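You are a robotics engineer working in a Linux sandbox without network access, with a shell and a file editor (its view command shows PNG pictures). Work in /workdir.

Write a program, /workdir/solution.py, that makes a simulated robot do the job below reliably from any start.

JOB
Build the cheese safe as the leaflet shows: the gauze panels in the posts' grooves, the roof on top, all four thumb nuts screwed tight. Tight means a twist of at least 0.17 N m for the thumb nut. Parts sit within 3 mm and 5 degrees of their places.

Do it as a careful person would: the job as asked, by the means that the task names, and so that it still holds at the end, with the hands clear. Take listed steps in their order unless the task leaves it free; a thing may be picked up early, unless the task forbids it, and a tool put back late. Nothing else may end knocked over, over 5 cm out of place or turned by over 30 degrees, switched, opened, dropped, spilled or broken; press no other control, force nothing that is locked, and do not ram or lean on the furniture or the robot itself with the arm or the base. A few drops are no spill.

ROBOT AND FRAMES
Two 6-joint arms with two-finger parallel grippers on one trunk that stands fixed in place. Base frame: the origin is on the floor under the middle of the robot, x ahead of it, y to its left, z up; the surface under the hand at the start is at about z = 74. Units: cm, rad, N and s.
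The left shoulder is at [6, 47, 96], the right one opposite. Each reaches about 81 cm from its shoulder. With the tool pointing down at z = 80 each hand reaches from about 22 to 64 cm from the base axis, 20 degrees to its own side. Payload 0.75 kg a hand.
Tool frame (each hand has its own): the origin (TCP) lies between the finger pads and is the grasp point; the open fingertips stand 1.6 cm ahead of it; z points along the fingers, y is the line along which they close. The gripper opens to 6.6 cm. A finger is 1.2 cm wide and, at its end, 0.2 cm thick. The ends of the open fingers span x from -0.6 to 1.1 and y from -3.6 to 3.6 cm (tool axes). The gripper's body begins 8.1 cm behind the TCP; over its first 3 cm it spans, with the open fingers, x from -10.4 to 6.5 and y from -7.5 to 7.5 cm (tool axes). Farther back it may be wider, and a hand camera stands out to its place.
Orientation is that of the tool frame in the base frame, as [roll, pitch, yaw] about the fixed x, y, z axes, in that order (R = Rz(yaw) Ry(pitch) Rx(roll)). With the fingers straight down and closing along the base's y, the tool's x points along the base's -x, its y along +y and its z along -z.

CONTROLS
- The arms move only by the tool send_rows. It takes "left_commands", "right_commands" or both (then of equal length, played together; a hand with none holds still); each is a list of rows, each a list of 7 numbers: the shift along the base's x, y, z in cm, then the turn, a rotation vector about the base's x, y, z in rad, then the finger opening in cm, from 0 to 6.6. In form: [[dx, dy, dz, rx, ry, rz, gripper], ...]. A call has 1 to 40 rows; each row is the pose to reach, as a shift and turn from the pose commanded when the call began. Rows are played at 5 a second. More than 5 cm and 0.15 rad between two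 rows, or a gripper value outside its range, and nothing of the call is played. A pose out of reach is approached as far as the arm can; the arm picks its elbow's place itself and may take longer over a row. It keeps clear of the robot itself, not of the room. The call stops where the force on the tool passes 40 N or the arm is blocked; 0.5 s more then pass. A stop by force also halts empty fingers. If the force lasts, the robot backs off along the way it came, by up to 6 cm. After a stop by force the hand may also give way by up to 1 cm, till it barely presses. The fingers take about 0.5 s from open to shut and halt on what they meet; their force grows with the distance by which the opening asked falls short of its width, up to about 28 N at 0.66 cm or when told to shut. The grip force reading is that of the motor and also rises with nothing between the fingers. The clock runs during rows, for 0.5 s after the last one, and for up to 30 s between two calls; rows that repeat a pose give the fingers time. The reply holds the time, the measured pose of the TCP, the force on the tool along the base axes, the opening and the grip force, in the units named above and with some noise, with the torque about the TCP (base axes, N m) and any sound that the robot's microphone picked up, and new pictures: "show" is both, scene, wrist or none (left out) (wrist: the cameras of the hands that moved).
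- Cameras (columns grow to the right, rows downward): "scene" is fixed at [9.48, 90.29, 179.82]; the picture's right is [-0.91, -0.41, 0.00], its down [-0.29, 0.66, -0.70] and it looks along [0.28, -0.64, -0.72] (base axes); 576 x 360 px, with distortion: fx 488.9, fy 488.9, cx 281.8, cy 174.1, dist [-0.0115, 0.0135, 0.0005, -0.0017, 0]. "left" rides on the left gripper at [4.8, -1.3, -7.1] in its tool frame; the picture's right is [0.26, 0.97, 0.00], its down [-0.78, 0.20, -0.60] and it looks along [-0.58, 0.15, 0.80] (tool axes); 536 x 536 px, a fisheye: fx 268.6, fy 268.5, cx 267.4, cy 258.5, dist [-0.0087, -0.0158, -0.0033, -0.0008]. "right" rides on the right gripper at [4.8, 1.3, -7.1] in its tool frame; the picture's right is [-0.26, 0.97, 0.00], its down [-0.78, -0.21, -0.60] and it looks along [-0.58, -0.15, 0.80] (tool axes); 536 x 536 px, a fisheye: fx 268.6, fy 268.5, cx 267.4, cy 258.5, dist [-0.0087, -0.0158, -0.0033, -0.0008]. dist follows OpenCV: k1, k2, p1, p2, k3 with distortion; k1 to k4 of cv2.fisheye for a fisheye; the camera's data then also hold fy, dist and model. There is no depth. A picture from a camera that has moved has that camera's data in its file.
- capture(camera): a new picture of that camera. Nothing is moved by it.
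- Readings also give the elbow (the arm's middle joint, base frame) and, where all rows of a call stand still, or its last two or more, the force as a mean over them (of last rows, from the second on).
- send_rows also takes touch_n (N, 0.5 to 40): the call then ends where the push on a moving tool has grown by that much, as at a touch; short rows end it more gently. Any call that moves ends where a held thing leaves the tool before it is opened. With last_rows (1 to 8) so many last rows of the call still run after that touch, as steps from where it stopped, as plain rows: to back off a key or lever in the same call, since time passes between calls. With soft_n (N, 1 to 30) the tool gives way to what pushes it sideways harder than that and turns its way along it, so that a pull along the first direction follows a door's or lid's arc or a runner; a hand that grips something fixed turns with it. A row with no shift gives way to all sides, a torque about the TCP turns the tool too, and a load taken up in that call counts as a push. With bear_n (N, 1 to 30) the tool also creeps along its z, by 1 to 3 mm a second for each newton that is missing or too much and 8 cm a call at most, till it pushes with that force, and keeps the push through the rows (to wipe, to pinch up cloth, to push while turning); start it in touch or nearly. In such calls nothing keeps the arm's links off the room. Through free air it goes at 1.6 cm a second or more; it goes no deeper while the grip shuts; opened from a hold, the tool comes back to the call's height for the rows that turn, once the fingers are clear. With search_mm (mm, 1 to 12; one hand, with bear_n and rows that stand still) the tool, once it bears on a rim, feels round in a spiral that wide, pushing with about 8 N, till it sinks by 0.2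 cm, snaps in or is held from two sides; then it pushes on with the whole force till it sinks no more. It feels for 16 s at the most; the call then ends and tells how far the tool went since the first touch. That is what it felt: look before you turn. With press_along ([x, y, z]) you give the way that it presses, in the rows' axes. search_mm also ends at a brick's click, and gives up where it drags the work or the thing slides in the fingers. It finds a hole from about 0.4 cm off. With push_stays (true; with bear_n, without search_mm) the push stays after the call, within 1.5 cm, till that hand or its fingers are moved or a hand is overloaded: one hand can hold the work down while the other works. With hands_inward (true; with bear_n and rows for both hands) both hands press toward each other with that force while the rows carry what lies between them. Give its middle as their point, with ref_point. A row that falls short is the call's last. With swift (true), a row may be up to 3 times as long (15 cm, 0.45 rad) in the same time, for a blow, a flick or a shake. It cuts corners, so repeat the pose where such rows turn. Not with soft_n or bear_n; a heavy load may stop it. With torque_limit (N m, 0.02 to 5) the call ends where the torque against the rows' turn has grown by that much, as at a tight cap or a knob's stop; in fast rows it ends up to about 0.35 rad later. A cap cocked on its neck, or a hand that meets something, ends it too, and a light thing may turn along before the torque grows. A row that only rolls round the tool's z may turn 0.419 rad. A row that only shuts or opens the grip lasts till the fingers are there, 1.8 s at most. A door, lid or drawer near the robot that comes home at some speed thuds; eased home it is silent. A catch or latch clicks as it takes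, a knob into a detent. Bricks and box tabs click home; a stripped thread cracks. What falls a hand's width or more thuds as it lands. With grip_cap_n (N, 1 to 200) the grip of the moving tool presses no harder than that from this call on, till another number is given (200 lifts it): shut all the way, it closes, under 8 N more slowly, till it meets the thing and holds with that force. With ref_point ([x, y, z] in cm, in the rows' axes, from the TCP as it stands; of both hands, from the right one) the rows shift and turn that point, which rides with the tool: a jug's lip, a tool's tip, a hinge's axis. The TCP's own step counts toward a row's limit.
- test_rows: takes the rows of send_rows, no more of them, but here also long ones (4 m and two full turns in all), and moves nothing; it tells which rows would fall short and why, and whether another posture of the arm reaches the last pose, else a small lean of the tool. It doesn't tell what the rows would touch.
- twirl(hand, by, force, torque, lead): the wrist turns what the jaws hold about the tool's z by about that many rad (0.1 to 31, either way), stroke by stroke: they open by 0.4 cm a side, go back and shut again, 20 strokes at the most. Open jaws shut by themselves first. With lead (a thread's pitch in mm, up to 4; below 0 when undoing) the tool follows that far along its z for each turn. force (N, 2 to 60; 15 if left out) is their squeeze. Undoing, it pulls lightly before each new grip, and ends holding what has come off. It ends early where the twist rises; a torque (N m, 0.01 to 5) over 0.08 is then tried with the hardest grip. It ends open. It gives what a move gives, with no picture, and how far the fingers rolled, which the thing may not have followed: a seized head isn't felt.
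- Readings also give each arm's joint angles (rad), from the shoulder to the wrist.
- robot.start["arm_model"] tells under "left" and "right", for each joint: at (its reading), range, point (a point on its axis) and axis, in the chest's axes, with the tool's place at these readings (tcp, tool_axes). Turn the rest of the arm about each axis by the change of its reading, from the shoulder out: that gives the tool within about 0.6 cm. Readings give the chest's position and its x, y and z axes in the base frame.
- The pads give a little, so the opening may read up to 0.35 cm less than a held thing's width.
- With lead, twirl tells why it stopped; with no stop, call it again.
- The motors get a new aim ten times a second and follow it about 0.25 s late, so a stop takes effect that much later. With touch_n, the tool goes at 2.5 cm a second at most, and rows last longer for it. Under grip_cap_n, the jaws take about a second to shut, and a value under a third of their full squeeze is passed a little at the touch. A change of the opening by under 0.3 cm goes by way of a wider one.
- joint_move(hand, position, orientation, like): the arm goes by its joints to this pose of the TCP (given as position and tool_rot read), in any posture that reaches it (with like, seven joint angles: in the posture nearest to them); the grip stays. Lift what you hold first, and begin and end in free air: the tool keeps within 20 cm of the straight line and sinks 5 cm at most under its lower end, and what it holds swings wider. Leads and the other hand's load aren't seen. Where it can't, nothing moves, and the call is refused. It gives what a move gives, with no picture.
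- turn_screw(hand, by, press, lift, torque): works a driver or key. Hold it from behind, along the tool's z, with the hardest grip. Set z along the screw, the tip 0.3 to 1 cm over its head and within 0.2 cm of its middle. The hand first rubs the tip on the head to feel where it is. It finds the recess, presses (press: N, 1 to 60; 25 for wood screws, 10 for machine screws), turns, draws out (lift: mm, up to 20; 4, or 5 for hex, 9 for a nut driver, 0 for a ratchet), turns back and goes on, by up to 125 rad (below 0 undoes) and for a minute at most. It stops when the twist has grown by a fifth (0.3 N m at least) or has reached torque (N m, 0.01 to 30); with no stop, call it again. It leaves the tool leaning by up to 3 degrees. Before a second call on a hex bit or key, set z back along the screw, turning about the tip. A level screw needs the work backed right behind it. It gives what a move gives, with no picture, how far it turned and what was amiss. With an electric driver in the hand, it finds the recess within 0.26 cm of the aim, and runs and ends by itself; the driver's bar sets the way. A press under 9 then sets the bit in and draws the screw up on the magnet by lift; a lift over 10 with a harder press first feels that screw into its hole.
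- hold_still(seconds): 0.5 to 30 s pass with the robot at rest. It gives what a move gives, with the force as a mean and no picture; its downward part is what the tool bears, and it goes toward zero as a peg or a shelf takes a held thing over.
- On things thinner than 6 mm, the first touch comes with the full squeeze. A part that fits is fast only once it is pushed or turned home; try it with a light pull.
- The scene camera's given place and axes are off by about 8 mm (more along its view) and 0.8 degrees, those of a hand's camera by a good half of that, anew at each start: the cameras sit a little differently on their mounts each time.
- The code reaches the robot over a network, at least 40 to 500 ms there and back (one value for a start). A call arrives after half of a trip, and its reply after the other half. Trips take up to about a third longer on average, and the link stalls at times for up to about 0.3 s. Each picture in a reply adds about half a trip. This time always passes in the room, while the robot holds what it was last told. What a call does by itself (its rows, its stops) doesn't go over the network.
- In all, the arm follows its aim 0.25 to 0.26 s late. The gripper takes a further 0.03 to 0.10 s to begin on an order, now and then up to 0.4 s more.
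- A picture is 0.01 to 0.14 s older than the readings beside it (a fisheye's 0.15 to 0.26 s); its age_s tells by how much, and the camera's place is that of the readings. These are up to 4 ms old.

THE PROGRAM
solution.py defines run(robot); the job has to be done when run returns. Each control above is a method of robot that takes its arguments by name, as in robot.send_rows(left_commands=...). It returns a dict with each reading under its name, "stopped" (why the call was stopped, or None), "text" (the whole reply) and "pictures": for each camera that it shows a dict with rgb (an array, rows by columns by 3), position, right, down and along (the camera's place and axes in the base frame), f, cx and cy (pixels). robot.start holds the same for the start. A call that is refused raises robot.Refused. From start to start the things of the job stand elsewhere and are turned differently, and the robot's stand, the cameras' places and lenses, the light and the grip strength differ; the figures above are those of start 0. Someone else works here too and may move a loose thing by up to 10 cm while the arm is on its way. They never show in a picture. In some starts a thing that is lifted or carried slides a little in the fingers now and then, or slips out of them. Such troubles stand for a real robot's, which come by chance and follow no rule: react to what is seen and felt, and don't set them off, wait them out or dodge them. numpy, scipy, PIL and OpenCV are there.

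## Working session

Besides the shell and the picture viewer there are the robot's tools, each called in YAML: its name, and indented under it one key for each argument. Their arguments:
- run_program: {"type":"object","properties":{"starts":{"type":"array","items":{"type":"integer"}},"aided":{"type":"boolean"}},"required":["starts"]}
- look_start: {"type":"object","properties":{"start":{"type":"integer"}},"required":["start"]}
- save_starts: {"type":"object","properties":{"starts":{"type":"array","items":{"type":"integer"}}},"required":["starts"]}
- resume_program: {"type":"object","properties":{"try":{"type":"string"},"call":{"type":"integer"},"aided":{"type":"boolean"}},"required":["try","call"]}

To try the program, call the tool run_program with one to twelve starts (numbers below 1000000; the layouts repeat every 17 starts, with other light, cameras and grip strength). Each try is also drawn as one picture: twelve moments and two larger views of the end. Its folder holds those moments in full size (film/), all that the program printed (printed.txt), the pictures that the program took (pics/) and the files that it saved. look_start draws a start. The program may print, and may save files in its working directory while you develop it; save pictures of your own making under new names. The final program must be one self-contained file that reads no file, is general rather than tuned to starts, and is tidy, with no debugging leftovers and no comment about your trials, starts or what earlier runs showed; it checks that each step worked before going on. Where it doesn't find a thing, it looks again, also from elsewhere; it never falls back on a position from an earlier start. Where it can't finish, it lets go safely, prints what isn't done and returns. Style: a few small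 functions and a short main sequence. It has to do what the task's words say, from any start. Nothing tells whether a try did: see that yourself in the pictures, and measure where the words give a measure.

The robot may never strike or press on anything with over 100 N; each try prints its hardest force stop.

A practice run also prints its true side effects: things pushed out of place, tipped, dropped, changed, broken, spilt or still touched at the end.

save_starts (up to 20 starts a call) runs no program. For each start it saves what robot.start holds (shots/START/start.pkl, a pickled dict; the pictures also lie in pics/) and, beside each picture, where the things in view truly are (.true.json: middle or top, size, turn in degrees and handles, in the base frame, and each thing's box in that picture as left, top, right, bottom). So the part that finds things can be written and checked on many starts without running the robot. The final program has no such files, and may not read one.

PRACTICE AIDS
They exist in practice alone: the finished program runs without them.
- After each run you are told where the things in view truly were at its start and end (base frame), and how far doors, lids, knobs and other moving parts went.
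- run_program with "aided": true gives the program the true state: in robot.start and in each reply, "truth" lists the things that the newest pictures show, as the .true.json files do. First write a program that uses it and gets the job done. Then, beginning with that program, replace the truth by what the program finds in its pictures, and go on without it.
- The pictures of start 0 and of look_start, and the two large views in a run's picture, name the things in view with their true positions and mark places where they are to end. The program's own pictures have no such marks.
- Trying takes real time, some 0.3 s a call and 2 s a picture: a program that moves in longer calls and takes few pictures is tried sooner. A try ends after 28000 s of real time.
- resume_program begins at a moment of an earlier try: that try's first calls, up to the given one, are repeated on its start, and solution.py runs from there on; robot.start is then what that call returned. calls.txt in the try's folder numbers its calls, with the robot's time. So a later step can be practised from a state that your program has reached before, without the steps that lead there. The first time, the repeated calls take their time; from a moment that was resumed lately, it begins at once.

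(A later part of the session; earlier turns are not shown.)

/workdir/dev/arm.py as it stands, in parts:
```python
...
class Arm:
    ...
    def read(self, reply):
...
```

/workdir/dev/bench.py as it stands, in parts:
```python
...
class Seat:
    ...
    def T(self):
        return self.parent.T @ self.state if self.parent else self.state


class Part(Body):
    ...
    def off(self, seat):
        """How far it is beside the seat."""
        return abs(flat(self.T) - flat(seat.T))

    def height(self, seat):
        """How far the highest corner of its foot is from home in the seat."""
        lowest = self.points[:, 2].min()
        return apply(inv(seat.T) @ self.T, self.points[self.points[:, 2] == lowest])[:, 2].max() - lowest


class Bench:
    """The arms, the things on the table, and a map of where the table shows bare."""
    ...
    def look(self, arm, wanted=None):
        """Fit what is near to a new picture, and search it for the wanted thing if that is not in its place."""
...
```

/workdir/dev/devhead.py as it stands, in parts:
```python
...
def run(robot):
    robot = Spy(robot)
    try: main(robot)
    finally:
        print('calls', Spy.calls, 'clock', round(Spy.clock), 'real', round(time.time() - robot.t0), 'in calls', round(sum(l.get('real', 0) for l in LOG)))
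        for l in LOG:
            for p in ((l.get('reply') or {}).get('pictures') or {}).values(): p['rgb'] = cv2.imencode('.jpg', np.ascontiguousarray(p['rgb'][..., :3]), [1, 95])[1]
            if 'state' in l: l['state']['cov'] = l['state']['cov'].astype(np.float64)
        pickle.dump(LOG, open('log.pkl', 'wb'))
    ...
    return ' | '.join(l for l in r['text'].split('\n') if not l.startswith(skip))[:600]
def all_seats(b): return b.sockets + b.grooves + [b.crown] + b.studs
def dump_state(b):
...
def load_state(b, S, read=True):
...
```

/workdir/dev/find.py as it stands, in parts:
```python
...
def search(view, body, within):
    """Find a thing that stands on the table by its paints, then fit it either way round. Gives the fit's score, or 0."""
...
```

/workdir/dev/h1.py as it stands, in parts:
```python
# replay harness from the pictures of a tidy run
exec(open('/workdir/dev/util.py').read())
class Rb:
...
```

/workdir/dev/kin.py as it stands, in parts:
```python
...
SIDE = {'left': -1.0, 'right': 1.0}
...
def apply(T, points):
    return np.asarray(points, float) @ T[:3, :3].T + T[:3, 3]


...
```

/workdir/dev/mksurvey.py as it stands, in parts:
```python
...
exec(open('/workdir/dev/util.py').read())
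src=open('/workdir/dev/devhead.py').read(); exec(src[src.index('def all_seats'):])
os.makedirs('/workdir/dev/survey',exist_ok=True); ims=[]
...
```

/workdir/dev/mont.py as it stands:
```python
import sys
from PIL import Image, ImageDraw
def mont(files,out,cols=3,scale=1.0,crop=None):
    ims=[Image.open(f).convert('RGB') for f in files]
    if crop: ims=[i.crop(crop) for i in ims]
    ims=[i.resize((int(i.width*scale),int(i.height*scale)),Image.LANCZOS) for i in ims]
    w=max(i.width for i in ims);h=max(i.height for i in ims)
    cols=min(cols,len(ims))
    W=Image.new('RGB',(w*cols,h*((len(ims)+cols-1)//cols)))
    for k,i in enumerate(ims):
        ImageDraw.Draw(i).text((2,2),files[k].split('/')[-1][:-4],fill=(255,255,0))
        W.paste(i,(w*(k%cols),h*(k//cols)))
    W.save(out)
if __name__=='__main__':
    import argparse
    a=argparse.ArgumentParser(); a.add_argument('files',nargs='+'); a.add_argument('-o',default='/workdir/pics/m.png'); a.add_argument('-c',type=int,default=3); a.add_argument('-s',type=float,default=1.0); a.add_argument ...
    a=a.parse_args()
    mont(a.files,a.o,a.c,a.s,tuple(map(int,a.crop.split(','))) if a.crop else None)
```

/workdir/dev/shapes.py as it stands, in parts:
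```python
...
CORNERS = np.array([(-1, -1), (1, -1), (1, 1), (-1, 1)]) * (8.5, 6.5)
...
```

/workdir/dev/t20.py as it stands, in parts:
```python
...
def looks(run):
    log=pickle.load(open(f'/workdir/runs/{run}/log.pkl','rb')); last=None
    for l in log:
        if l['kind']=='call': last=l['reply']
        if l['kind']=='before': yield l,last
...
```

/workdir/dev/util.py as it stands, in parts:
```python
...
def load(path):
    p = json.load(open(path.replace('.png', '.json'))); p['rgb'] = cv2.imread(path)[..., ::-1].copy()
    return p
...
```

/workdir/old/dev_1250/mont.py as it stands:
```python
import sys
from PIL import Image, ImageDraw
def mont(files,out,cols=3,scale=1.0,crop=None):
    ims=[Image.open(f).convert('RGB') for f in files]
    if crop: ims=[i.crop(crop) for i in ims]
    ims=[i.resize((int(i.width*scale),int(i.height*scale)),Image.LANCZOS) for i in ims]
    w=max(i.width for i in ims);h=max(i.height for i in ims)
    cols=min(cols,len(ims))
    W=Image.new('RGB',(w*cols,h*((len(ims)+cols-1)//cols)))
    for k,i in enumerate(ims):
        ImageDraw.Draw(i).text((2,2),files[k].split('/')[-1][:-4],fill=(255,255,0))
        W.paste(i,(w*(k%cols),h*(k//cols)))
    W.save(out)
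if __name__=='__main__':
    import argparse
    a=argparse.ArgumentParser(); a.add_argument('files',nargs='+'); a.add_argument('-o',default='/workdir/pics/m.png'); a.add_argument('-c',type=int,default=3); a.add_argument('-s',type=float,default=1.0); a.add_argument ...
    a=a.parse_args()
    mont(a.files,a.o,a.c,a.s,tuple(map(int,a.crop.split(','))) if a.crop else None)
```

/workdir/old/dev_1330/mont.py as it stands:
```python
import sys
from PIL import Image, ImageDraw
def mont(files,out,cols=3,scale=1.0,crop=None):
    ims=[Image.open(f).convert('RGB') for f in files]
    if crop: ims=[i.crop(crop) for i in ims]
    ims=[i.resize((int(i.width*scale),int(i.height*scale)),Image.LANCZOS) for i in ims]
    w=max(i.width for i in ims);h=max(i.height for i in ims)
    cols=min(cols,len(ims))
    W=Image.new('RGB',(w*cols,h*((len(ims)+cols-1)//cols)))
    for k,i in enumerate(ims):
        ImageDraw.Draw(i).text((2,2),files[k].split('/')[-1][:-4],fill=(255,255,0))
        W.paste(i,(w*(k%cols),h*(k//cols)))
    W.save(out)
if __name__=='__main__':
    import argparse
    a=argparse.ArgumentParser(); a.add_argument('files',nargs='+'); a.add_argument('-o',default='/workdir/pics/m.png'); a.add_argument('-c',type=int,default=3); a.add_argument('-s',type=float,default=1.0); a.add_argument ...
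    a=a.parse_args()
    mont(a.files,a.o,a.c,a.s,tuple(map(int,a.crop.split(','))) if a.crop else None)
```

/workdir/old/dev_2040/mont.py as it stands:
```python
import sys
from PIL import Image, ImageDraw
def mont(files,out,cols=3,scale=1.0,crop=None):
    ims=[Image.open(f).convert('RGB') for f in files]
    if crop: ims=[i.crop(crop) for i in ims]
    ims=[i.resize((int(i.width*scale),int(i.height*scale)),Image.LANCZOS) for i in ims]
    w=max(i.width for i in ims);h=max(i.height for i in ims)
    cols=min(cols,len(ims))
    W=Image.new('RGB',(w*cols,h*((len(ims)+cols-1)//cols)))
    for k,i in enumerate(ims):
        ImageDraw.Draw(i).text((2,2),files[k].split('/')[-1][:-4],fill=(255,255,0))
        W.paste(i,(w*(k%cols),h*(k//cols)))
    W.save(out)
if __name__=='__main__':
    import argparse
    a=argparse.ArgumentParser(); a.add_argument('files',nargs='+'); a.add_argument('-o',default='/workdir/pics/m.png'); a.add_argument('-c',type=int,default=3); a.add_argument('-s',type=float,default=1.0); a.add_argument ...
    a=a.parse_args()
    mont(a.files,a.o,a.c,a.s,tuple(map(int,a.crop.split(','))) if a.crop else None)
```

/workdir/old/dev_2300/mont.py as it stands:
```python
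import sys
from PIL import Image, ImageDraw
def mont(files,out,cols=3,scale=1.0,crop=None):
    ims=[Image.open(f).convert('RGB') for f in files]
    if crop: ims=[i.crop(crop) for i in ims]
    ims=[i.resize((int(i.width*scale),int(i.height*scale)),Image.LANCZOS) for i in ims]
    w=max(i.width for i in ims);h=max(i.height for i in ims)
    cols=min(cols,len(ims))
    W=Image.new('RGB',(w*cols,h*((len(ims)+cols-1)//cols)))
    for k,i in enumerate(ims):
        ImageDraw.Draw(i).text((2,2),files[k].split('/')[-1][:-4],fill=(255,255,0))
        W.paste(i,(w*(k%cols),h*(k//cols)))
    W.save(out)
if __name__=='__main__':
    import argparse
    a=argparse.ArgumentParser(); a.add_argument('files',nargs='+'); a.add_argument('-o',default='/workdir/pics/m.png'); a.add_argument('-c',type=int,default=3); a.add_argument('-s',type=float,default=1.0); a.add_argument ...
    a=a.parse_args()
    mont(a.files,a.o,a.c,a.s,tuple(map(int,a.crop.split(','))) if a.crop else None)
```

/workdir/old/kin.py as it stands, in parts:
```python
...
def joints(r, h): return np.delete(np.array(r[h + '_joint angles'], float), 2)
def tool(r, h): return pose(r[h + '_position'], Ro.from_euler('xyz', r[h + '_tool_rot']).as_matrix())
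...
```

```bash
cd /workdir; grep " slid \| slide " runs/03[015]*/trace.txt | sed 's/runs.//;s/.trace.txt//' | cut -c1-140 | sed 's/  */ /g'
```

```text
030_start83:c8 t43 slide 0.60 0.00 right [-8.38 -8.02 0.8 ]
030_start83:c12 t61 slid [-0.15 -1.16 0.12|3 -0 -44] [0.83 -2.47 -0.00|0 -0 -182] 1.51 [-9.7, -12.8, 1.6]
030_start83:c13 t64 slid [-0.20 0.01 -0.01|-0 1 -1] [-0.12 -0.17 -0.00|-0 -0 -5] 1.52 [-10.8, -14.7, 2.5]
030_start83:c16 t71 slide 0.08 0.00 right [-8.24 8.02 0.77]
030_start83:c20 t83 slid [-0.43 -0.15 -0.12|9 8 -13] [-0.44 -0.26 -0.00|-0 -0 -18] 1.36 [-8.8, -21.8, 3.7]
030_start83:c23 t89 slide 0.08 0.00 right [-8.24 8.02 0.77]
030_start83:c27 t100 slid [-0.42 -0.11 -0.06|0 9 -11] [-0.40 -0.21 -0.01|-0 -0 -11] 1.36 [-8.9, -21.1, 3.0]
030_start85:c8 t45 slide 0.71 0.00 left [-10.02 6.38 0.8 ]
030_start85:c13 t66 slid [-0.04 -0.45 0.09|-3 -11 -35] [-0.60 -1.16 -0.01|-0 -0 -126] 1.44 [-3.1, 11.9, 2.7]
030_start85:c14 t70 slid [-0.06 0.17 -0.07|2 4 0] [-0.07 0.19 -0.01|-0 0 1] 1.44 [-4.0, 9.8, -0.2]
031_start70:c8 t48 slide 0.41 0.00 left [-8.24 8.02 0.77]
031_start70:c13 t72 slid [0.04 0.39 0.15|-2 -4 37] [0.32 0.74 -0.01|-0 -1 72] 1.34 [-8.9, 9.2, -0.3]
031_start70:c14 t76 slid [0.10 0.13 -0.17|5 4 3] [0.24 0.31 -0.01|-0 -0 28] 1.38 [-8.9, 10.1, 1.4]
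031_start71:c8 t47 slide 0.33 0.00 right [-8.24 -8.02 0.77]
031_start71:c12 t64 slid [0.06 -0.94 -0.02|-4 0 -44] [1.16 -2.69 -0.00|0 -0 -239] 1.55 [-12.7, -18.4, 3.1]
031_start71:c13 t67 slid [0.04 -0.04 0.04|1 -3 -5] [0.06 -0.05 -0.00|0 -0 -7] 1.55 [-13.1, -19.7, 3.1]
031_start72:c8 t46 slide 0.36 0.00 left [-8.24 -8.02 0.77]
031_start72:c13 t67 slid [-0.57 0.53 0.16|5 -5 37] [-1.89 1.65 0.00|0 -0 198] 1.53 [9.3, -10.4, -8.8]
031_start72:c14 t70 slid [-0.27 0.17 0.00|-2 -1 22] [-0.49 0.35 -0.00|0 -0 47] 1.58 [-3.7, 10.6, 1.7]
031_start72:c15 t73 slid [-0.06 0.03 -0.02|-0 2 -2] [-0.06 0.02 -0.01|0 -0 -2] 1.58 [-3.3, 8.2, 5.1]
031_start73:c8 t45 slide 0.23 0.00 right [-8.24 -8.02 0.77]
031_start73:c12 t59 slid [-0.14 -0.85 -0.11|-3 5 -30] [-0.02 -0.99 -0.00|0 -0 -50] 1.34 [-9.3, -16.8, 2.6]
031_start73:c13 t62 slid [0.02 -0.06 0.00|0 -1 -9] [0.06 -0.09 -0.01|0 -0 -12] 1.34 [-9.8, -17.4, 3.3]
031_start73:c16 t69 slide 0.22 0.00 right [-8.24 -8.02 0.77]
031_start73:c20 t80 slid [-0.13 -0.70 -0.01|-5 -0 -22] [-0.07 -0.68 0.00|0 -0 -32] 1.36 [9.8, 8.8, -9.5]
031_start73:c21 t82 slid [-0.05 -0.13 -0.05|0 2 -11] [-0.00 -0.18 0.00|0 -0 -19] 1.35 [-10.6, -17.1, 2.0]
031_start76:c8 t47 slide 0.65 0.00 left [-10.02 -6.24 0.77]
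031_start76:c13 t68 slid [-0.47 0.51 0.03|-2 -4 48] [-2.84 2.94 -0.01|1 -0 359] 1.75 [-7.3, 8.9, 4.9]
031_start76:c14 t72 slid [-0.02 -0.06 0.01|2 5 -18] [1.22 -2.43 -0.02|0 -0 -261] 1.41 [-6.5, 8.7, 1.5]
031_start76:c15 t76 slid [0.55 -1.05 -0.14|3 9 -71] [1.16 -2.32 -0.02|0 -0 -192] 1.41 [8.4, -9.6, -7.3]
031_start76:c18 t83 slide 0.16 0.00 right [8.24 8.02 0.77]
031_start76:c23 t100 slid [0.05 0.24 0.02|-1 -1 -20] [-0.13 0.41 0.01|0 0 -40] 1.31 [-13.5, -17.6, 4.6]
031_start79:c20 t97 slide 0.68 0.00 right [-8.24 -8.02 0.77]
031_start79:c24 t114 slid [0.17 -0.56 -0.04|4 1 -43] [1.17 -2.19 -0.00|0 -1 -208] 1.56 [-9.2, -14.5, 1.2]
031_start79:c25 t117 slid [-0.03 -0.26 -0.01|-1 -5 -4] [0.09 -0.48 -0.01|0 -1 -28] 1.59 [-10.4, -17.5, 2.2]
035_start102:c8 t36 slide 0.71 0.00 left [-10.02 6.38 0.8 ]
035_start102:c11 t50 slide 0.33 0.00 left [-10.02 6.24 0.77]
035_start102:c15 t62 slid [-0.15 -0.41 0.07|1 -6 -41] [-1.78 -2.22 0.00|-0 -0 -265] 1.64 [-6.7, 13.4, 2.3]
035_start102:c16 t66 slid [-0.26 -0.10 0.04|-5 0 -5] [-0.67 -0.65 0.00|-0 -0 -70] 1.76 [-7.0, 13.1, 0.0]
035_start102:c17 t68 slid [-0.23 -0.09 -0.02|-7 6 1] [-0.42 -0.35 0.00|-0 -0 -30] 1.78 [-6.5, 9.5, 2.2]
035_start102:c20 t75 slide 0.30 0.00 left [-8.76 8.02 0.77]
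035_start102:c24 t88 slid [-0.03 -0.35 0.11|1 -13 -26] [-0.35 -0.78 0.00|-0 -0 -75] 1.36 [-1.7, 7.6, 1.4]
035_start102:c25 t91 slid [0.03 -0.23 -0.02|-4 6 -6] [-0.35 -0.68 0.00|-0 -0 -59] 1.48 [-4.4, 15.6, 2.8]
035_start102:c26 t94 slid [-0.13 0.03 0.06|-3 -1 0] [-0.35 -0.21 0.01|-0 0 -30] 1.49 [-4.8, 14.7, 1.2]
035_start102:c29 t101 slide 0.24 0.00 left [-8.76 8.02 0.77]
035_start102:c33 t111 slid [-0.43 0.17 -0.03|3 3 -18] [-0.47 0.07 0.01|-0 0 -28] 1.34 [6.6, -18.5, -8.5]
035_start104:c8 t36 slide 0.41 0.00 left [-8.24 8.02 0.77]
035_start104:c13 t57 slid [-0.11 0.43 0.10|-4 1 36] [-0.11 0.43 0.00|0 0 36] 1.83 [-8.5, 11.6, 1.2]
035_start104:c16 t64 slide 0.35 0.00 left [-10.02 6.76 0.77]
035_start104:c20 t77 slid [0.06 0.41 0.06|-1 -2 40] [1.23 2.79 -0.01|-0 -0 287] 1.68 [-6.1, 6.7, 1.2]
035_start104:c21 t81 slid [-0.10 0.03 0.02|3 2 -1] [0.59 1.00 -0.01|0 0 109] 1.86 [-7.5, 8.3, 0.5]
035_start104:c22 t83 slid [0.08 0.01 -0.00|-6 -1 1] [0.23 0.14 -0.01|-0 -0 23] 1.93 [-3.5, 3.2, 2.1]
035_start109:c22 t90 slide 0.37 0.00 left [-10.02 6.76 0.77]
035_start109:c27 t106 slid [-0.06 0.58 0.01|-1 3 35] [1.38 3.41 -0.01|-0 -0 319] 1.75 [-8.6, 9.4, 1.0]
035_start109:c28 t109 slid [0.15 0.05 0.17|-4 -3 12] [0.47 0.55 -0.01|0 0 60] 1.83 [-4.6, 5.5, 1.4]
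035_start109:c29 t112 slid [-0.00 -0.18 -0.03|4 -5 -5] [0.17 -0.01 -0.01|-0 -0 18] 1.88 [-8.4, 4.5, 1.1]
035_start110:c8 t35 slide 0.65 0.00 left [-10.02 -6.24 0.77]
035_start110:c13 t54 slid [-0.52 0.46 0.01|-6 -2 40] [-3.06 3.10 -0.02|0 -1 367] 1.83 [-6.5, 8.7, 2.6]
035_start110:c14 t58 slid [-0.26 -0.10 0.05|2 2 -2] [-0.23 -0.20 -0.02|1 -0 -5] 1.79 [-4.5, 6.7, 2.2]
035_start113:c20 t78 slide 0.70 0.00 left [10.02 -6.62 0.8 ]
035_start113:c25 t98 slid [0.45 0.38 -0.05|-3 -14 -39] [0.45 0.38 0.00|0 0 -39] 2.16 [11.9, -9.4, -7.4]
035_start113:c26 t101 slid [0.18 0.13 0.05|8 -4 -3] [0.18 0.13 0.00|0 0 -3] 2.17 [5.0, -0.9, -6.6]
035_start114:c10 t45 slide 0.34 0.00 left [-10.02 6.24 0.77]
035_start114:c14 t57 slid [0.33 -0.56 0.09|-8 -7 -13] [0.27 -0.74 -0.00|-0 -0 -24] 1.37 [9.6, -18.0, -8.1]
035_start114:c15 t59 slid [-0.02 -0.11 0.00|1 -2 -9] [-0.05 -0.15 -0.00|-0 -0 -13] 1.37 [-4.3, 19.1, 2.1]
035_start117:c8 t37 slide 0.60 0.00 right [-8.38 -8.02 0.8 ]
035_start117:c10 t46 slide 0.39 0.00 left [-10.02 6.24 0.77]
035_start117:c15 t65 slid [-0.19 -0.24 0.05|-2 -1 -37] [-0.71 -0.98 -0.00|-0 -0 -116] 1.44 [-8.2, 16.7, 1.3]
035_start117:c16 t67 slid [-0.13 -0.09 0.02|0 -3 -5] [-0.19 -0.16 -0.00|-0 -0 -14] 1.45 [0.6, -0.4, 5.2]
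035_start117:c19 t73 slide 0.07 0.00 right [-8.24 8.02 0.77]
035_start117:c24 t88 slid [-0.37 -0.26 -0.07|1 6 -11] [-0.36 -0.37 -0.00|-0 -0 -15] 1.30 [-8.6, -20.4, 3.8]
035_start120:c8 t34 slide 0.16 0.00 right [-8.24 -8.02 0.77]
035_start120:c12 t46 slid [0.02 -0.72 -0.06|-2 10 -31] [0.51 -1.25 0.00|-0 -0 -96] 1.42 [-2.0, -5.4, 4.0]
035_start120:c13 t49 slid [0.12 -0.39 0.07|0 -9 -19] [0.36 -0.74 0.01|0 -0 -61] 1.48 [-9.2, -17.7, 3.0]
035_start120:c14 t52 slid [-0.05 0.33 0.02|3 1 13] [0.17 0.14 0.00|0 -0 -10] 1.49 [-9.5, -19.4, 2.1]
035_start71:c8 t37 slide 0.34 0.00 left [-10.02 6.24 0.77]
035_start71:c13 t55 slid [-0.07 -0.38 0.06|-3 -4 -35] [-0.89 -1.54 -0.00|-0 -0 -160] 1.48 [-6.6, 17.1, 2.8]
035_start71:c14 t58 slid [-0.11 -0.16 0.03|-1 -1 -3] [-0.47 -0.65 -0.00|-0 -0 -59] 1.56 [-7.0, 16.5, 1.7]
035_start71:c15 t60 slid [-0.14 -0.17 0.02|-7 2 -4] [-0.25 -0.33 -0.00|-0 -0 -21] 1.56 [1.5, -0.9, 3.2]
035_start72:c8 t34 slide 0.36 0.00 left [-8.24 -8.02 0.77]
035_start72:c13 t52 slid [-0.61 0.53 0.18|5 -5 42] [-1.90 1.70 -0.00|0 -0 199] 1.54 [7.9, -11.5, -8.7]
035_start72:c14 t55 slid [-0.18 0.15 0.01|-1 -3 16] [-0.63 0.55 -0.00|0 -0 68] 1.59 [-4.1, 8.8, 1.8]
035_start72:c15 t58 slid [-0.08 0.01 -0.06|0 7 0] [-0.09 -0.00 -0.01|0 -0 1] 1.59 [-4.7, 9.8, 3.7]
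```

```bash
cd /workdir; cat > dev/nutstat.py <<'EOF'
import re,glob,sys,numpy as np
for f in sorted(glob.glob('/workdir/runs/%s*/trace.txt'%sys.argv[1])):
    L=[l.rstrip() for l in open(f)]; on=False; out=[]
    def tru(l):
        if 'true nut' not in l: return ''
        n,p,r=[eval(x) for x in re.match(r'.*true nut (.*) post (.*) roof (.*)',l).groups()]
        if not n or not r: return ''
        c=np.array(r[0][0]); a=np.radians(r[0][1]); z=complex(*(np.array(n[0][0])-c)[:2])*np.exp(-1j*a); d=np.hypot(abs(z.real)-8.5,abs(z.imag)-6.5)
        return '<%s z%.1f t%d>'%('%.1f'%np.hypot(*(np.array(n[0][0])-p[0][0])[:2]) if p else '~%.1f'%d,n[0][0][2]-88,n[0][2])
    for k,l in enumerate(L):
        w=l.split()
        if w[2]=='route':
            on=w[3]=='nut' and w[-1]=='True' and ' 87.' in l
            if on: out.append(w[0]+w[5][0])
        elif on and w[2]=='at':
            v=np.array(re.search(r'\[(.*?)\|',l).group(1).split(),float); out[-1]+=' %.2f/%.1f'%(np.hypot(*v[:2]),v[2])+(tru(L[k+1]) if v[2]<.5 else '')
        elif on and w[2]=='placed': out[-1]+=' P%s%s'%(w[-2],tru(L[k+1])); on=False
    print(f[14:26]); print('\n'.join('   '+o for o in out))
EOF
python3 dev/nutstat.py 035
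```

```text
035_start102
   c149l 0.07/1.4 0.18/-0.2<0.1 z-0.1 t1> P0.53<0.1 z-0.1 t0>
   c178l 0.13/1.4 0.12/-0.2<0.1 z0.0 t1> P0.70<0.0 z-0.1 t0>
   c207l 0.14/1.4 0.37/-0.0<~0.2 z-0.1 t1> 0.26/1.6 0.39/0.0<~0.2 z0.0 t1> 0.12/1.6 0.30/-0.0<~0.2 z0.0 t2> P0.66<0.0 z-0.1 t0>
   c240l 0.16/1.5 0.28/-0.2<0.1 z-0.1 t1> P0.73<0.0 z-0.1 t0>
035_start104
   c122r 0.23/1.6 0.20/-0.1<0.1 z-0.1 t1> P0.78<0.0 z-0.1 t0>
   c142r 0.08/1.4 0.12/-0.1<0.0 z-0.1 t0> P0.79<0.0 z-0.1 t0>
   c171l 0.13/1.5 0.27/0.0<0.3 z0.0 t1> P0.26<0.7 z-0.2 t24>
   c201l 0.17/1.5 0.21/-0.2<0.2 z0.0 t2> P0.68<0.0 z-0.1 t0>
   c385l 0.05/1.4 0.17/-0.0<0.0 z-0.1 t0> P0.64<0.0 z-0.1 t0>
035_start109
   c137l 0.13/1.5 0.12/-0.1<0.1 z-0.1 t1> P0.72<0.0 z-0.1 t0>
   c157r 0.18/1.1 0.27/-0.2<0.0 z-0.1 t0> P0.69<0.1 z-0.1 t0>
   c186l 0.13/1.6 0.10/-0.1<0.0 z-0.1 t1> P0.58<0.0 z-0.1 t0>
   c214l 0.16/1.4 0.29/-0.2<0.1 z-0.1 t1> P0.63<0.0 z-0.1 t0>
035_start110
   c127r 0.47/1.8 0.21/-0.2<0.2 z-0.1 t1> P0.75<0.0 z-0.1 t0>
   c155l 0.01/1.6 0.10/-0.2<0.1 z-0.1 t0> P0.62<0.0 z-0.1 t0>
   c174l 0.24/1.4 0.22/-0.2<0.0 z-0.1 t0> P0.64<0.0 z-0.1 t0>
   c202l 0.13/1.6 0.22/-0.1<0.8 z-0.1 t6> P0.10<1.5 z-0.6 t0>
   c219l 0.14/1.4 0.13/-0.2<0.1 z-0.1 t1> P0.69<0.0 z-0.1 t0>
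035_start113

035_start114
   c134r 0.06/1.7 0.05/-0.1<0.1 z-0.1 t0> P0.83<0.0 z-0.1 t0>
   c154r 0.05/1.5 0.15/-0.1<0.1 z-0.1 t1> P0.67<0.1 z-0.1 t0>
   c188l 0.09/1.4 0.23/-0.2<0.0 z-0.1 t0> P0.62<0.0 z-0.1 t0>
   c217l 0.19/1.4 0.28/-0.2<0.1 z-0.1 t1> P0.25<0.0 z-0.1 t0>
035_start117
   c148r 0.44/1.4 0.14/-0.1<0.1 z-0.1 t1> P0.80<0.0 z-0.1 t0>
   c176l 0.14/1.6 0.21/-0.1<0.1 z-0.1 t1> P0.72<0.0 z-0.1 t0>
   c196r 0.22/1.7 0.21/-0.0<0.1 z-0.1 t1> P0.74<0.0 z-0.1 t0>
   c226l 0.26/1.6 0.28/-0.1<0.1 z-0.1 t0> P0.41<0.0 z-0.1 t0>
035_start120
   c115r 0.29/1.5 0.20/-0.2<0.1 z-0.1 t1> P0.82<0.0 z-0.1 t0>
   c143l 0.16/1.4 0.13/-0.2<0.0 z-0.1 t0> P0.59<0.0 z-0.1 t0>
   c172l 0.07/1.3 0.23/-0.3<0.3 z0.0 t2> P0.23<1.0 z-0.3 t19>
035_start71/
   c122r 0.14/1.6 0.10/-0.2<0.0 z-0.1 t0> P0.72<0.0 z-0.1 t0>
   c150l 0.27/1.6 0.13/-0.1<0.0 z-0.1 t1> P0.64<0.0 z-0.1 t0>
   c170r 0.28/1.5 0.18/-0.1<0.1 z-0.1 t1> P0.73<0.0 z-0.1 t0>
   c198l 0.19/1.6 0.23/-0.1<0.1 z-0.1 t1> P0.70<0.0 z-0.1 t0>
035_start72/
   c170r 0.10/1.6 0.07/-0.1<0.1 z-0.1 t1> P0.59<0.0 z-0.1 t0>
   c197l 0.13/1.6 0.12/-0.2<0.1 z-0.1 t1> P0.70<0.0 z-0.1 t0>
   c231l 0.14/1.7 0.28/-0.0<0.1 z-0.1 t1> P0.71<0.0 z-0.1 t0>
   c260l 0.20/1.6 0.25/-0.1<0.0 z-0.1 t1> P0.75<0.0 z-0.1 t0>
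```

```bash
cd /workdir; cat > dev/h2.py <<'EOF'
# replay harness from a dev run's log
exec(open('/workdir/dev/util.py').read())
src=open('/workdir/dev/devhead.py').read(); exec(src[src.index('def all_seats'):])
class Rb:
    def __init__(s,start): s.start=start
def looks(run):
    log=pickle.load(open(f'/workdir/runs/{run}/log.pkl','rb')); last={}; out=[]
    for l in log:
        if l['kind']=='call':
            for h in (l['reply'].get('pictures') or {}): last[h]=l['reply']
        if l['kind']=='before': out.append((l,last[l['h']]))
    return out
ST=pickle.load(open('/workdir/shots/0/start.pkl','rb'))
def setup(l,r):
    b=Bench(Rb(ST)); load_state(b,l['state'],False); arm=b.arms[l['h']=='right']; p=r['pictures'][l['h']]
    arm.reply=dict(r,pictures={l['h']:dict(p,rgb=cv2.imdecode(p['rgb'],1))}); arm.roll=SIDE[arm.hand]*arm.joints.q[5]
    return b,arm
def true(r,word,near,d=3):
    c=[np.array(x['centre']) for x in r.get('truth') or [] if word in x['name'] and np.hypot(*(np.array(x['centre'])-near)[:2])<d]
    return c[0] if c else np.full(3,np.nan)
EOF
cat > dev/t32.py <<'EOF'
exec(open('/workdir/dev/h2.py').read()); np.set_printoptions(precision=2,suppress=True,sign='+',floatmode='fixed')
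cases=[]
for d in sorted(glob.glob('/workdir/runs/035*')):
    run=d.split('/')[-1]
    for l,r in looks(run):
        b,arm=setup(l,r); n=arm.held
        if n in b.nuts and min(n.off(s) for s in b.studs)<1 and b.roof.parent is b.base:
            cases.append((run,l,r))
            v,_=b.look(arm,b.base); s=min(b.studs,key=n.off); R=arm.tool.T[:3,:3]; f=lambda x:(x@R)[:2]
            post=min(b.posts,key=lambda p:p.off(s)); tn,tp=true(r,'nut',n.T[:3,3]),true(r,'post',n.T[:3,3]); hole=apply(b.roof.T,np.c_[CORNERS,np.ones(4)]); hole=hole[np.linalg.norm(hole-n.T[:3,3],axis=1).argmin()]
            Z=np.array([1,1,0]); nc=apply(n.T,(0,0,.6))
            print(run[9:],l['call'],l['h'][0],'z%.1f'%n.height(s),'est',f((n.T-s.T)[:3,3]*Z),'true',f((tn-tp)*Z),'nuterr',f((nc-tn)*Z),'seaterr',f((s.T[:3,3]-tp)*Z),'hole-seat',f((hole-s.T[:3,3])*Z),'%.2f'%n.score)
pickle.dump(cases,open('/workdir/dev/nutcases.pkl','wb'))
EOF
python3 dev/t32.py
```

```text
102 155 l z1.5 est [-0.02 +0.07] true [+0.06 +0.08] nuterr [+0.15 +0.13] seaterr [+0.24 +0.15] hole-seat [-0.10 +0.10] 0.76
102 156 l z-0.2 est [-0.17 -0.04] true [-0.14 -0.02] nuterr [+0.10 +0.16] seaterr [+0.14 +0.19] hole-seat [-0.09 +0.10] 0.69
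102 184 l z1.3 est [-0.18 +0.06] true [-0.08 +0.18] nuterr [-0.10 -0.05] seaterr [-0.00 +0.07] hole-seat [-0.08 +0.08] 0.61
102 185 l z-0.2 est [-0.12 -0.05] true [-0.13 +0.05] nuterr [+0.04 -0.04] seaterr [+0.03 +0.06] hole-seat [-0.08 +0.09] 0.54
102 213 l z1.4 est [-0.14 -0.04] true [+nan +nan] nuterr [+0.28 +0.10] seaterr [+nan +nan] hole-seat [-0.00 +0.04] 0.73
102 214 l z-0.0 est [-0.26 +0.23] true [+nan +nan] nuterr [+0.22 +0.12] seaterr [+nan +nan] hole-seat [-0.01 +0.04] 0.71
102 215 l z1.6 est [-0.22 -0.16] true [-0.12 -0.16] nuterr [+0.25 +0.05] seaterr [+0.37 +0.05] hole-seat [-0.01 +0.04] 0.75
102 216 l z0.0 est [-0.38 +0.08] true [+nan +nan] nuterr [+0.24 +0.13] seaterr [+nan +nan] hole-seat [-0.01 +0.04] 0.67
102 217 l z1.6 est [-0.04 -0.10] true [+nan +nan] nuterr [+0.28 +0.10] seaterr [+nan +nan] hole-seat [-0.01 +0.04] 0.71
102 218 l z0.0 est [-0.29 +0.00] true [+nan +nan] nuterr [+0.21 +0.13] seaterr [+nan +nan] hole-seat [-0.00 +0.04] 0.69
102 246 l z1.5 est [-0.16 -0.02] true [-0.14 -0.02] nuterr [+0.20 -0.03] seaterr [+0.23 -0.02] hole-seat [-0.03 -0.00] 0.76
102 247 l z-0.2 est [-0.27 -0.07] true [-0.14 -0.02] nuterr [+0.20 -0.04] seaterr [+0.34 +0.01] hole-seat [-0.04 +0.00] 0.79
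104 128 r z1.6 est [-0.16 +0.16] true [-0.08 +0.21] nuterr [+0.21 +0.23] seaterr [+0.29 +0.28] hole-seat [-0.02 +0.01] 0.63
104 129 r z-0.1 est [-0.19 -0.05] true [-0.14 -0.01] nuterr [+0.30 +0.17] seaterr [+0.35 +0.22] hole-seat [-0.04 +0.00] 0.65
104 147 r z1.4 est [-0.00 +0.07] true [+0.02 +0.10] nuterr [+0.10 +0.26] seaterr [+0.12 +0.29] hole-seat [-0.05 -0.05] 0.66
104 148 r z-0.1 est [-0.10 -0.05] true [+0.00 +0.00] nuterr [+0.12 +0.23] seaterr [+0.21 +0.28] hole-seat [-0.07 -0.05] 0.70
104 177 l z1.5 est [-0.13 +0.06] true [-0.07 -0.07] nuterr [+0.34 -0.31] seaterr [+0.40 -0.44] hole-seat [-0.01 +0.06] 0.66
104 178 l z0.1 est [-0.27 +0.04] true [-0.13 -0.29] nuterr [+0.32 -0.19] seaterr [+0.45 -0.53] hole-seat [-0.01 +0.06] 0.72
104 207 l z1.5 est [-0.18 -0.00] true [+0.03 -0.10] nuterr [-0.04 -0.51] seaterr [+0.17 -0.60] hole-seat [+0.01 +0.07] 0.72
104 208 l z-0.1 est [-0.21 +0.07] true [+0.22 -0.03] nuterr [-0.10 -0.54] seaterr [+0.31 -0.64] hole-seat [+0.00 +0.06] 0.60
104 390 l z1.4 est [+0.04 +0.02] true [+0.14 -0.00] nuterr [+0.26 -0.24] seaterr [+0.36 -0.25] hole-seat [-0.01 +0.06] 0.68
104 391 l z0.0 est [-0.16 +0.02] true [+0.00 +0.00] nuterr [+0.27 -0.30] seaterr [+0.42 -0.32] hole-seat [-0.00 +0.06] 0.59
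109 143 l z1.5 est [-0.08 +0.11] true [-0.05 +0.09] nuterr [-1.21 +0.11] seaterr [-1.18 +0.09] hole-seat [-0.00 -0.00] 0.58
109 144 l z-0.1 est [-0.12 +0.01] true [-0.14 +0.04] nuterr [-1.18 +0.08] seaterr [-1.20 +0.10] hole-seat [-0.00 -0.00] 0.71
109 163 r z1.1 est [+0.15 -0.14] true [+0.17 -0.10] nuterr [+0.15 -1.01] seaterr [+0.18 -0.96] hole-seat [-0.06 +0.04] 0.64
109 164 r z-0.2 est [-0.27 +0.10] true [+0.00 +0.00] nuterr [+0.03 -0.92] seaterr [+0.29 -1.02] hole-seat [-0.06 +0.03] 0.51
109 191 l z1.6 est [-0.04 -0.13] true [-0.01 -0.22] nuterr [-1.36 -0.30] seaterr [-1.32 -0.39] hole-seat [-0.07 +0.04] 0.74
109 192 l z-0.1 est [-0.08 +0.05] true [+0.00 +0.00] nuterr [-1.39 -0.26] seaterr [-1.31 -0.31] hole-seat [-0.07 +0.04] 0.70
109 220 l z1.4 est [-0.13 +0.07] true [-0.09 -0.05] nuterr [-1.11 +0.55] seaterr [-1.07 +0.43] hole-seat [+0.02 +0.10] 0.68
109 221 l z-0.2 est [-0.29 +0.04] true [-0.14 +0.04] nuterr [-1.16 +0.48] seaterr [-1.01 +0.48] hole-seat [+0.02 +0.11] 0.76
110 132 r z1.9 est [-0.30 -0.11] true [-0.39 -0.18] nuterr [-0.10 -0.05] seaterr [-0.18 -0.12] hole-seat [-0.08 -0.04] 0.30
110 133 r z-0.2 est [-0.17 -0.04] true [-0.22 -0.02] nuterr [-0.09 -0.19] seaterr [-0.15 -0.18] hole-seat [-0.08 -0.04] 0.65
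110 160 l z1.6 est [+0.01 +0.00] true [+0.13 -0.16] nuterr [+0.07 +0.41] seaterr [+0.18 +0.25] hole-seat [+0.05 +0.07] 0.66
110 161 l z-0.2 est [-0.09 +0.05] true [-0.06 +0.08] nuterr [+0.13 +0.36] seaterr [+0.16 +0.39] hole-seat [+0.05 +0.07] 0.70
110 179 l z1.4 est [-0.20 +0.08] true [+0.00 +0.00] nuterr [+0.04 +0.34] seaterr [+0.25 +0.26] hole-seat [+0.06 +0.04] 0.66
110 180 l z-0.1 est [-0.18 +0.01] true [+0.00 +0.00] nuterr [+0.05 +0.31] seaterr [+0.23 +0.30] hole-seat [+0.06 +0.04] 0.69
110 208 l z1.6 est [-0.12 -0.05] true [-0.44 -0.58] nuterr [+0.04 +0.32] seaterr [-0.28 -0.21] hole-seat [+0.05 +0.05] 0.72
110 209 l z-0.1 est [-0.21 -0.08] true [-0.52 -0.64] nuterr [+0.08 +0.30] seaterr [-0.22 -0.25] hole-seat [+0.05 +0.05] 0.53
110 224 l z1.4 est [-0.13 +0.05] true [-0.10 -0.20] nuterr [+0.00 +0.39] seaterr [+0.03 +0.14] hole-seat [+0.05 +0.06] 0.62
110 225 l z-0.2 est [-0.12 +0.06] true [-0.08 -0.06] nuterr [+0.00 +0.39] seaterr [+0.04 +0.27] hole-seat [+0.05 +0.06] 0.66
114 140 r z1.7 est [-0.05 +0.05] true [+0.00 +0.14] nuterr [-0.03 +0.02] seaterr [+0.02 +0.10] hole-seat [-0.04 +0.04] 0.74
114 141 r z-0.1 est [-0.04 -0.03] true [-0.07 -0.07] nuterr [+0.04 +0.00] seaterr [+0.00 -0.04] hole-seat [-0.04 +0.04] 0.80
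114 159 r z1.5 est [-0.07 -0.02] true [-0.10 +0.03] nuterr [-0.06 -0.01] seaterr [-0.09 +0.03] hole-seat [-0.03 -0.00] 0.61
114 160 r z-0.1 est [-0.12 -0.03] true [-0.10 +0.03] nuterr [-0.03 -0.05] seaterr [-0.00 +0.00] hole-seat [-0.04 -0.00] 0.64
114 194 l z1.4 est [+0.04 +0.09] true [+0.14 -0.00] nuterr [-0.07 +0.03] seaterr [+0.03 -0.05] hole-seat [+0.04 +0.02] 0.67
114 195 l z-0.2 est [-0.23 +0.08] true [+0.00 +0.00] nuterr [-0.14 +0.08] seaterr [+0.08 -0.00] hole-seat [+0.04 +0.02] 0.74
114 223 l z1.5 est [-0.19 +0.03] true [-0.14 +0.00] nuterr [-0.13 +0.09] seaterr [-0.09 +0.06] hole-seat [+0.02 +0.03] 0.69
114 224 l z-0.2 est [-0.26 -0.01] true [-0.14 +0.00] nuterr [-0.10 +0.06] seaterr [+0.02 +0.07] hole-seat [+0.01 +0.03] 0.58
117 154 r z1.4 est [-0.39 -0.21] true [-0.35 -0.07] nuterr [+0.60 -0.10] seaterr [+0.62 +0.04] hole-seat [-0.09 -0.12] 0.73
117 155 r z-0.1 est [-0.12 -0.06] true [-0.14 +0.00] nuterr [+0.69 -0.10] seaterr [+0.66 -0.03] hole-seat [-0.10 -0.12] 0.65
117 182 l z1.6 est [-0.13 +0.08] true [-0.07 -0.07] nuterr [-0.31 -0.57] seaterr [-0.26 -0.72] hole-seat [-0.10 +0.07] 0.68
117 183 l z-0.0 est [-0.18 +0.11] true [-0.07 -0.07] nuterr [-0.33 -0.50] seaterr [-0.22 -0.68] hole-seat [-0.10 +0.07] 0.65
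117 202 r z1.8 est [-0.08 -0.21] true [+0.02 -0.32] nuterr [+0.38 +0.22] seaterr [+0.48 +0.12] hole-seat [+0.03 -0.17] 0.73
117 203 r z-0.0 est [-0.20 -0.03] true [-0.03 -0.10] nuterr [+0.42 +0.26] seaterr [+0.59 +0.19] hole-seat [+0.04 -0.17] 0.63
117 232 l z1.6 est [-0.24 -0.00] true [-0.07 -0.07] nuterr [-0.21 -0.41] seaterr [-0.04 -0.48] hole-seat [-0.11 +0.03] 0.69
117 233 l z-0.1 est [-0.25 +0.06] true [-0.07 -0.07] nuterr [-0.20 -0.39] seaterr [-0.03 -0.53] hole-seat [-0.11 +0.04] 0.67
120 121 r z1.5 est [-0.23 -0.16] true [-0.15 -0.13] nuterr [-0.01 -0.02] seaterr [+0.07 +0.01] hole-seat [-0.03 -0.10] 0.64
120 122 r z-0.2 est [-0.21 +0.02] true [-0.14 +0.01] nuterr [+0.06 -0.06] seaterr [+0.13 -0.06] hole-seat [-0.05 -0.08] 0.70
120 149 l z1.5 est [-0.11 +0.12] true [+0.08 +0.12] nuterr [-0.05 -0.07] seaterr [+0.14 -0.08] hole-seat [-0.09 +0.10] 0.68
120 150 l z-0.2 est [-0.12 -0.01] true [+0.00 +0.00] nuterr [-0.02 +0.01] seaterr [+0.11 +0.02] hole-seat [-0.09 +0.10] 0.63
120 178 l z1.2 est [-0.09 -0.02] true [+0.05 -0.22] nuterr [-0.11 +0.11] seaterr [+0.04 -0.08] hole-seat [-0.09 +0.05] 0.64
120 179 l z-0.3 est [-0.23 -0.05] true [-0.16 -0.27] nuterr [-0.02 +0.07] seaterr [+0.05 -0.16] hole-seat [-0.09 +0.05] 0.53
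71 128 r z1.6 est [-0.09 +0.10] true [+0.07 +0.07] nuterr [+0.02 -0.22] seaterr [+0.18 -0.26] hole-seat [+0.00 -0.05] 0.71
71 129 r z-0.2 est [-0.09 +0.00] true [+0.00 +0.00] nuterr [+0.07 -0.24] seaterr [+0.17 -0.24] hole-seat [-0.00 -0.05] 0.70
71 156 l z1.6 est [-0.25 +0.10] true [-0.21 +0.08] nuterr [-0.45 +0.08] seaterr [-0.41 +0.06] hole-seat [-0.11 +0.03] 0.69
71 157 l z-0.1 est [-0.12 +0.07] true [+0.00 +0.00] nuterr [-0.45 +0.11] seaterr [-0.32 +0.04] hole-seat [-0.11 +0.03] 0.75
71 176 r z1.5 est [-0.26 -0.03] true [-0.22 -0.04] nuterr [-0.02 -0.16] seaterr [+0.01 -0.17] hole-seat [+0.01 -0.10] 0.78
71 177 r z-0.1 est [-0.18 +0.03] true [-0.13 -0.07] nuterr [+0.05 -0.10] seaterr [+0.10 -0.19] hole-seat [+0.00 -0.10] 0.75
71 204 l z1.6 est [-0.16 -0.04] true [-0.07 -0.07] nuterr [-0.31 +0.17] seaterr [-0.22 +0.15] hole-seat [-0.09 +0.06] 0.67
71 205 l z-0.1 est [-0.22 -0.04] true [-0.07 -0.07] nuterr [-0.33 +0.26] seaterr [-0.19 +0.23] hole-seat [-0.09 +0.06] 0.71
72 175 r z1.5 est [-0.09 -0.07] true [-0.07 -0.07] nuterr [+0.74 +0.25] seaterr [+0.76 +0.24] hole-seat [+0.01 -0.02] 0.62
72 176 r z-0.1 est [-0.07 +0.02] true [-0.14 -0.00] nuterr [+0.84 +0.20] seaterr [+0.78 +0.18] hole-seat [+0.01 -0.02] 0.70
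72 203 l z1.5 est [-0.07 +0.13] true [+0.00 +0.00] nuterr [-0.33 -0.75] seaterr [-0.26 -0.88] hole-seat [+0.03 +0.02] 0.60
72 204 l z-0.2 est [-0.11 +0.06] true [-0.10 -0.03] nuterr [-0.23 -0.75] seaterr [-0.23 -0.83] hole-seat [+0.03 +0.01] 0.58
72 237 l z1.7 est [-0.12 -0.05] true [-0.14 -0.14] nuterr [-0.01 -0.74] seaterr [-0.03 -0.83] hole-seat [-0.08 +0.01] 0.69
72 238 l z-0.0 est [-0.28 +0.09] true [-0.14 -0.00] nuterr [-0.05 -0.77] seaterr [+0.09 -0.86] hole-seat [-0.08 +0.01] 0.71
72 266 l z1.5 est [-0.22 -0.01] true [-0.14 +0.00] nuterr [+0.01 -0.62] seaterr [+0.10 -0.61] hole-seat [-0.05 +0.06] 0.67
72 267 l z-0.1 est [-0.24 -0.08] true [+0.00 +0.00] nuterr [+0.01 -0.68] seaterr [+0.23 -0.61] hole-seat [-0.06 +0.06] 0.66
```

```bash
cd /workdir/runs; python3 ../dev/mont.py 035_start110/v204.jpg 035_start110/v208.jpg 035_start110/v209.jpg 035_start104/v173.jpg 035_start104/v177.jpg 035_start120/v178.jpg -c 3 -s 0.68 --crop 0,0,804,600; grep -A22 '^c202.*route' 035_start110/trace.txt | cut -c1-200 | head -18
```

```text
c202 t687 route nut 7.49 left lean 0.00 [29.   17.09 87.41] True
c204 t697   search base 0.27 [ 0.05 -0.01]
c204 t697   view l fing 1.00 (post:0.28/10 roof:0.49/196 nut:0.76/46 nut:0.29/86) (panel holder:1.00/46)
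c206 t702 pick nut left [-0.02 -0.03 -0.03|3 -3 2] 2.39
c208 t706   view l fing 0.96 (base:0.36/132 post:0.12/49 post:0.00/3 panel:0.72/35 roof:0.72/125) (panel holder:1.00/77) (nut:0.70/110)
c208 t706 at nut [0.10 0.08 1.63|4 -1 2] 1.64 in hand [-0.02  0.04  1.92] lean 0 0.70 2.39 [1.3, -1.5, 5.9]
c208 t706    true nut [([28.9, 16.8, 89.6], -139.0, 0)] post [([29.1, 17.5, 81.0], -113.0, 0)] roof [([31.8, 7.1, 87.7], 67.0, 0)]
c209 t710   view l fing 0.95 (base:0.35/140 post:0.08/50 panel:0.46/58 roof:0.74/110) (panel holder:1.00/68) (nut:0.55/108)
c209 t710 at nut [0.17 0.14 -0.10|-15 13 -2] -0.08 in hand [-0.01  0.07  1.89] lean 2 0.55 2.39 [0.6, -2.0, 15.8]
c209 t710    true nut [([29.0, 16.7, 87.9], -138.0, 6)] post [([29.2, 17.5, 81.1], -112.0, 0)] roof [([31.8, 7.1, 87.7], 67.0, 0)]
c210 t713 stroke 2.86 tz 0.11 roll 2.834 lead6 -18 gap 2.26 gf 25.60 tool [-0.    0.06  1.89] [-4.2, 1.7, 3.2] nut ([28.8, 16.3, 88.0], 7.0) roof [([32.1, 7.1, 87.8], 66.0, 0)]
c212 t717   search base 0.24 [0.31 0.42]
c212 t717   view l fing 0.64 (roof:0.80/142 nut:0.00/45 nut:0.00/73 nut:0.10/56) (panel holder:0.99/69)
c212 t717 placed [0.12 -0.02 -0.10|0 0 2618] 0.10 56
c212 t717    true nut [([28.6, 16.1, 87.4], 72.0, 0)] post [([29.2, 17.5, 81.0], -113.0, 0)] roof [([31.9, 7.1, 87.7], 67.0, 0)]
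c213 t720   search base 0.29 [0.64 0.51]
c213 t720   view l fing 0.83 (roof:0.94/133 nut:0.34/15 nut:0.58/41 nut:0.00/50) (panel holder:0.97/79)
c213 t720 placed [0.12 0.00 -0.10|0 0 2618] 0.25 0
```

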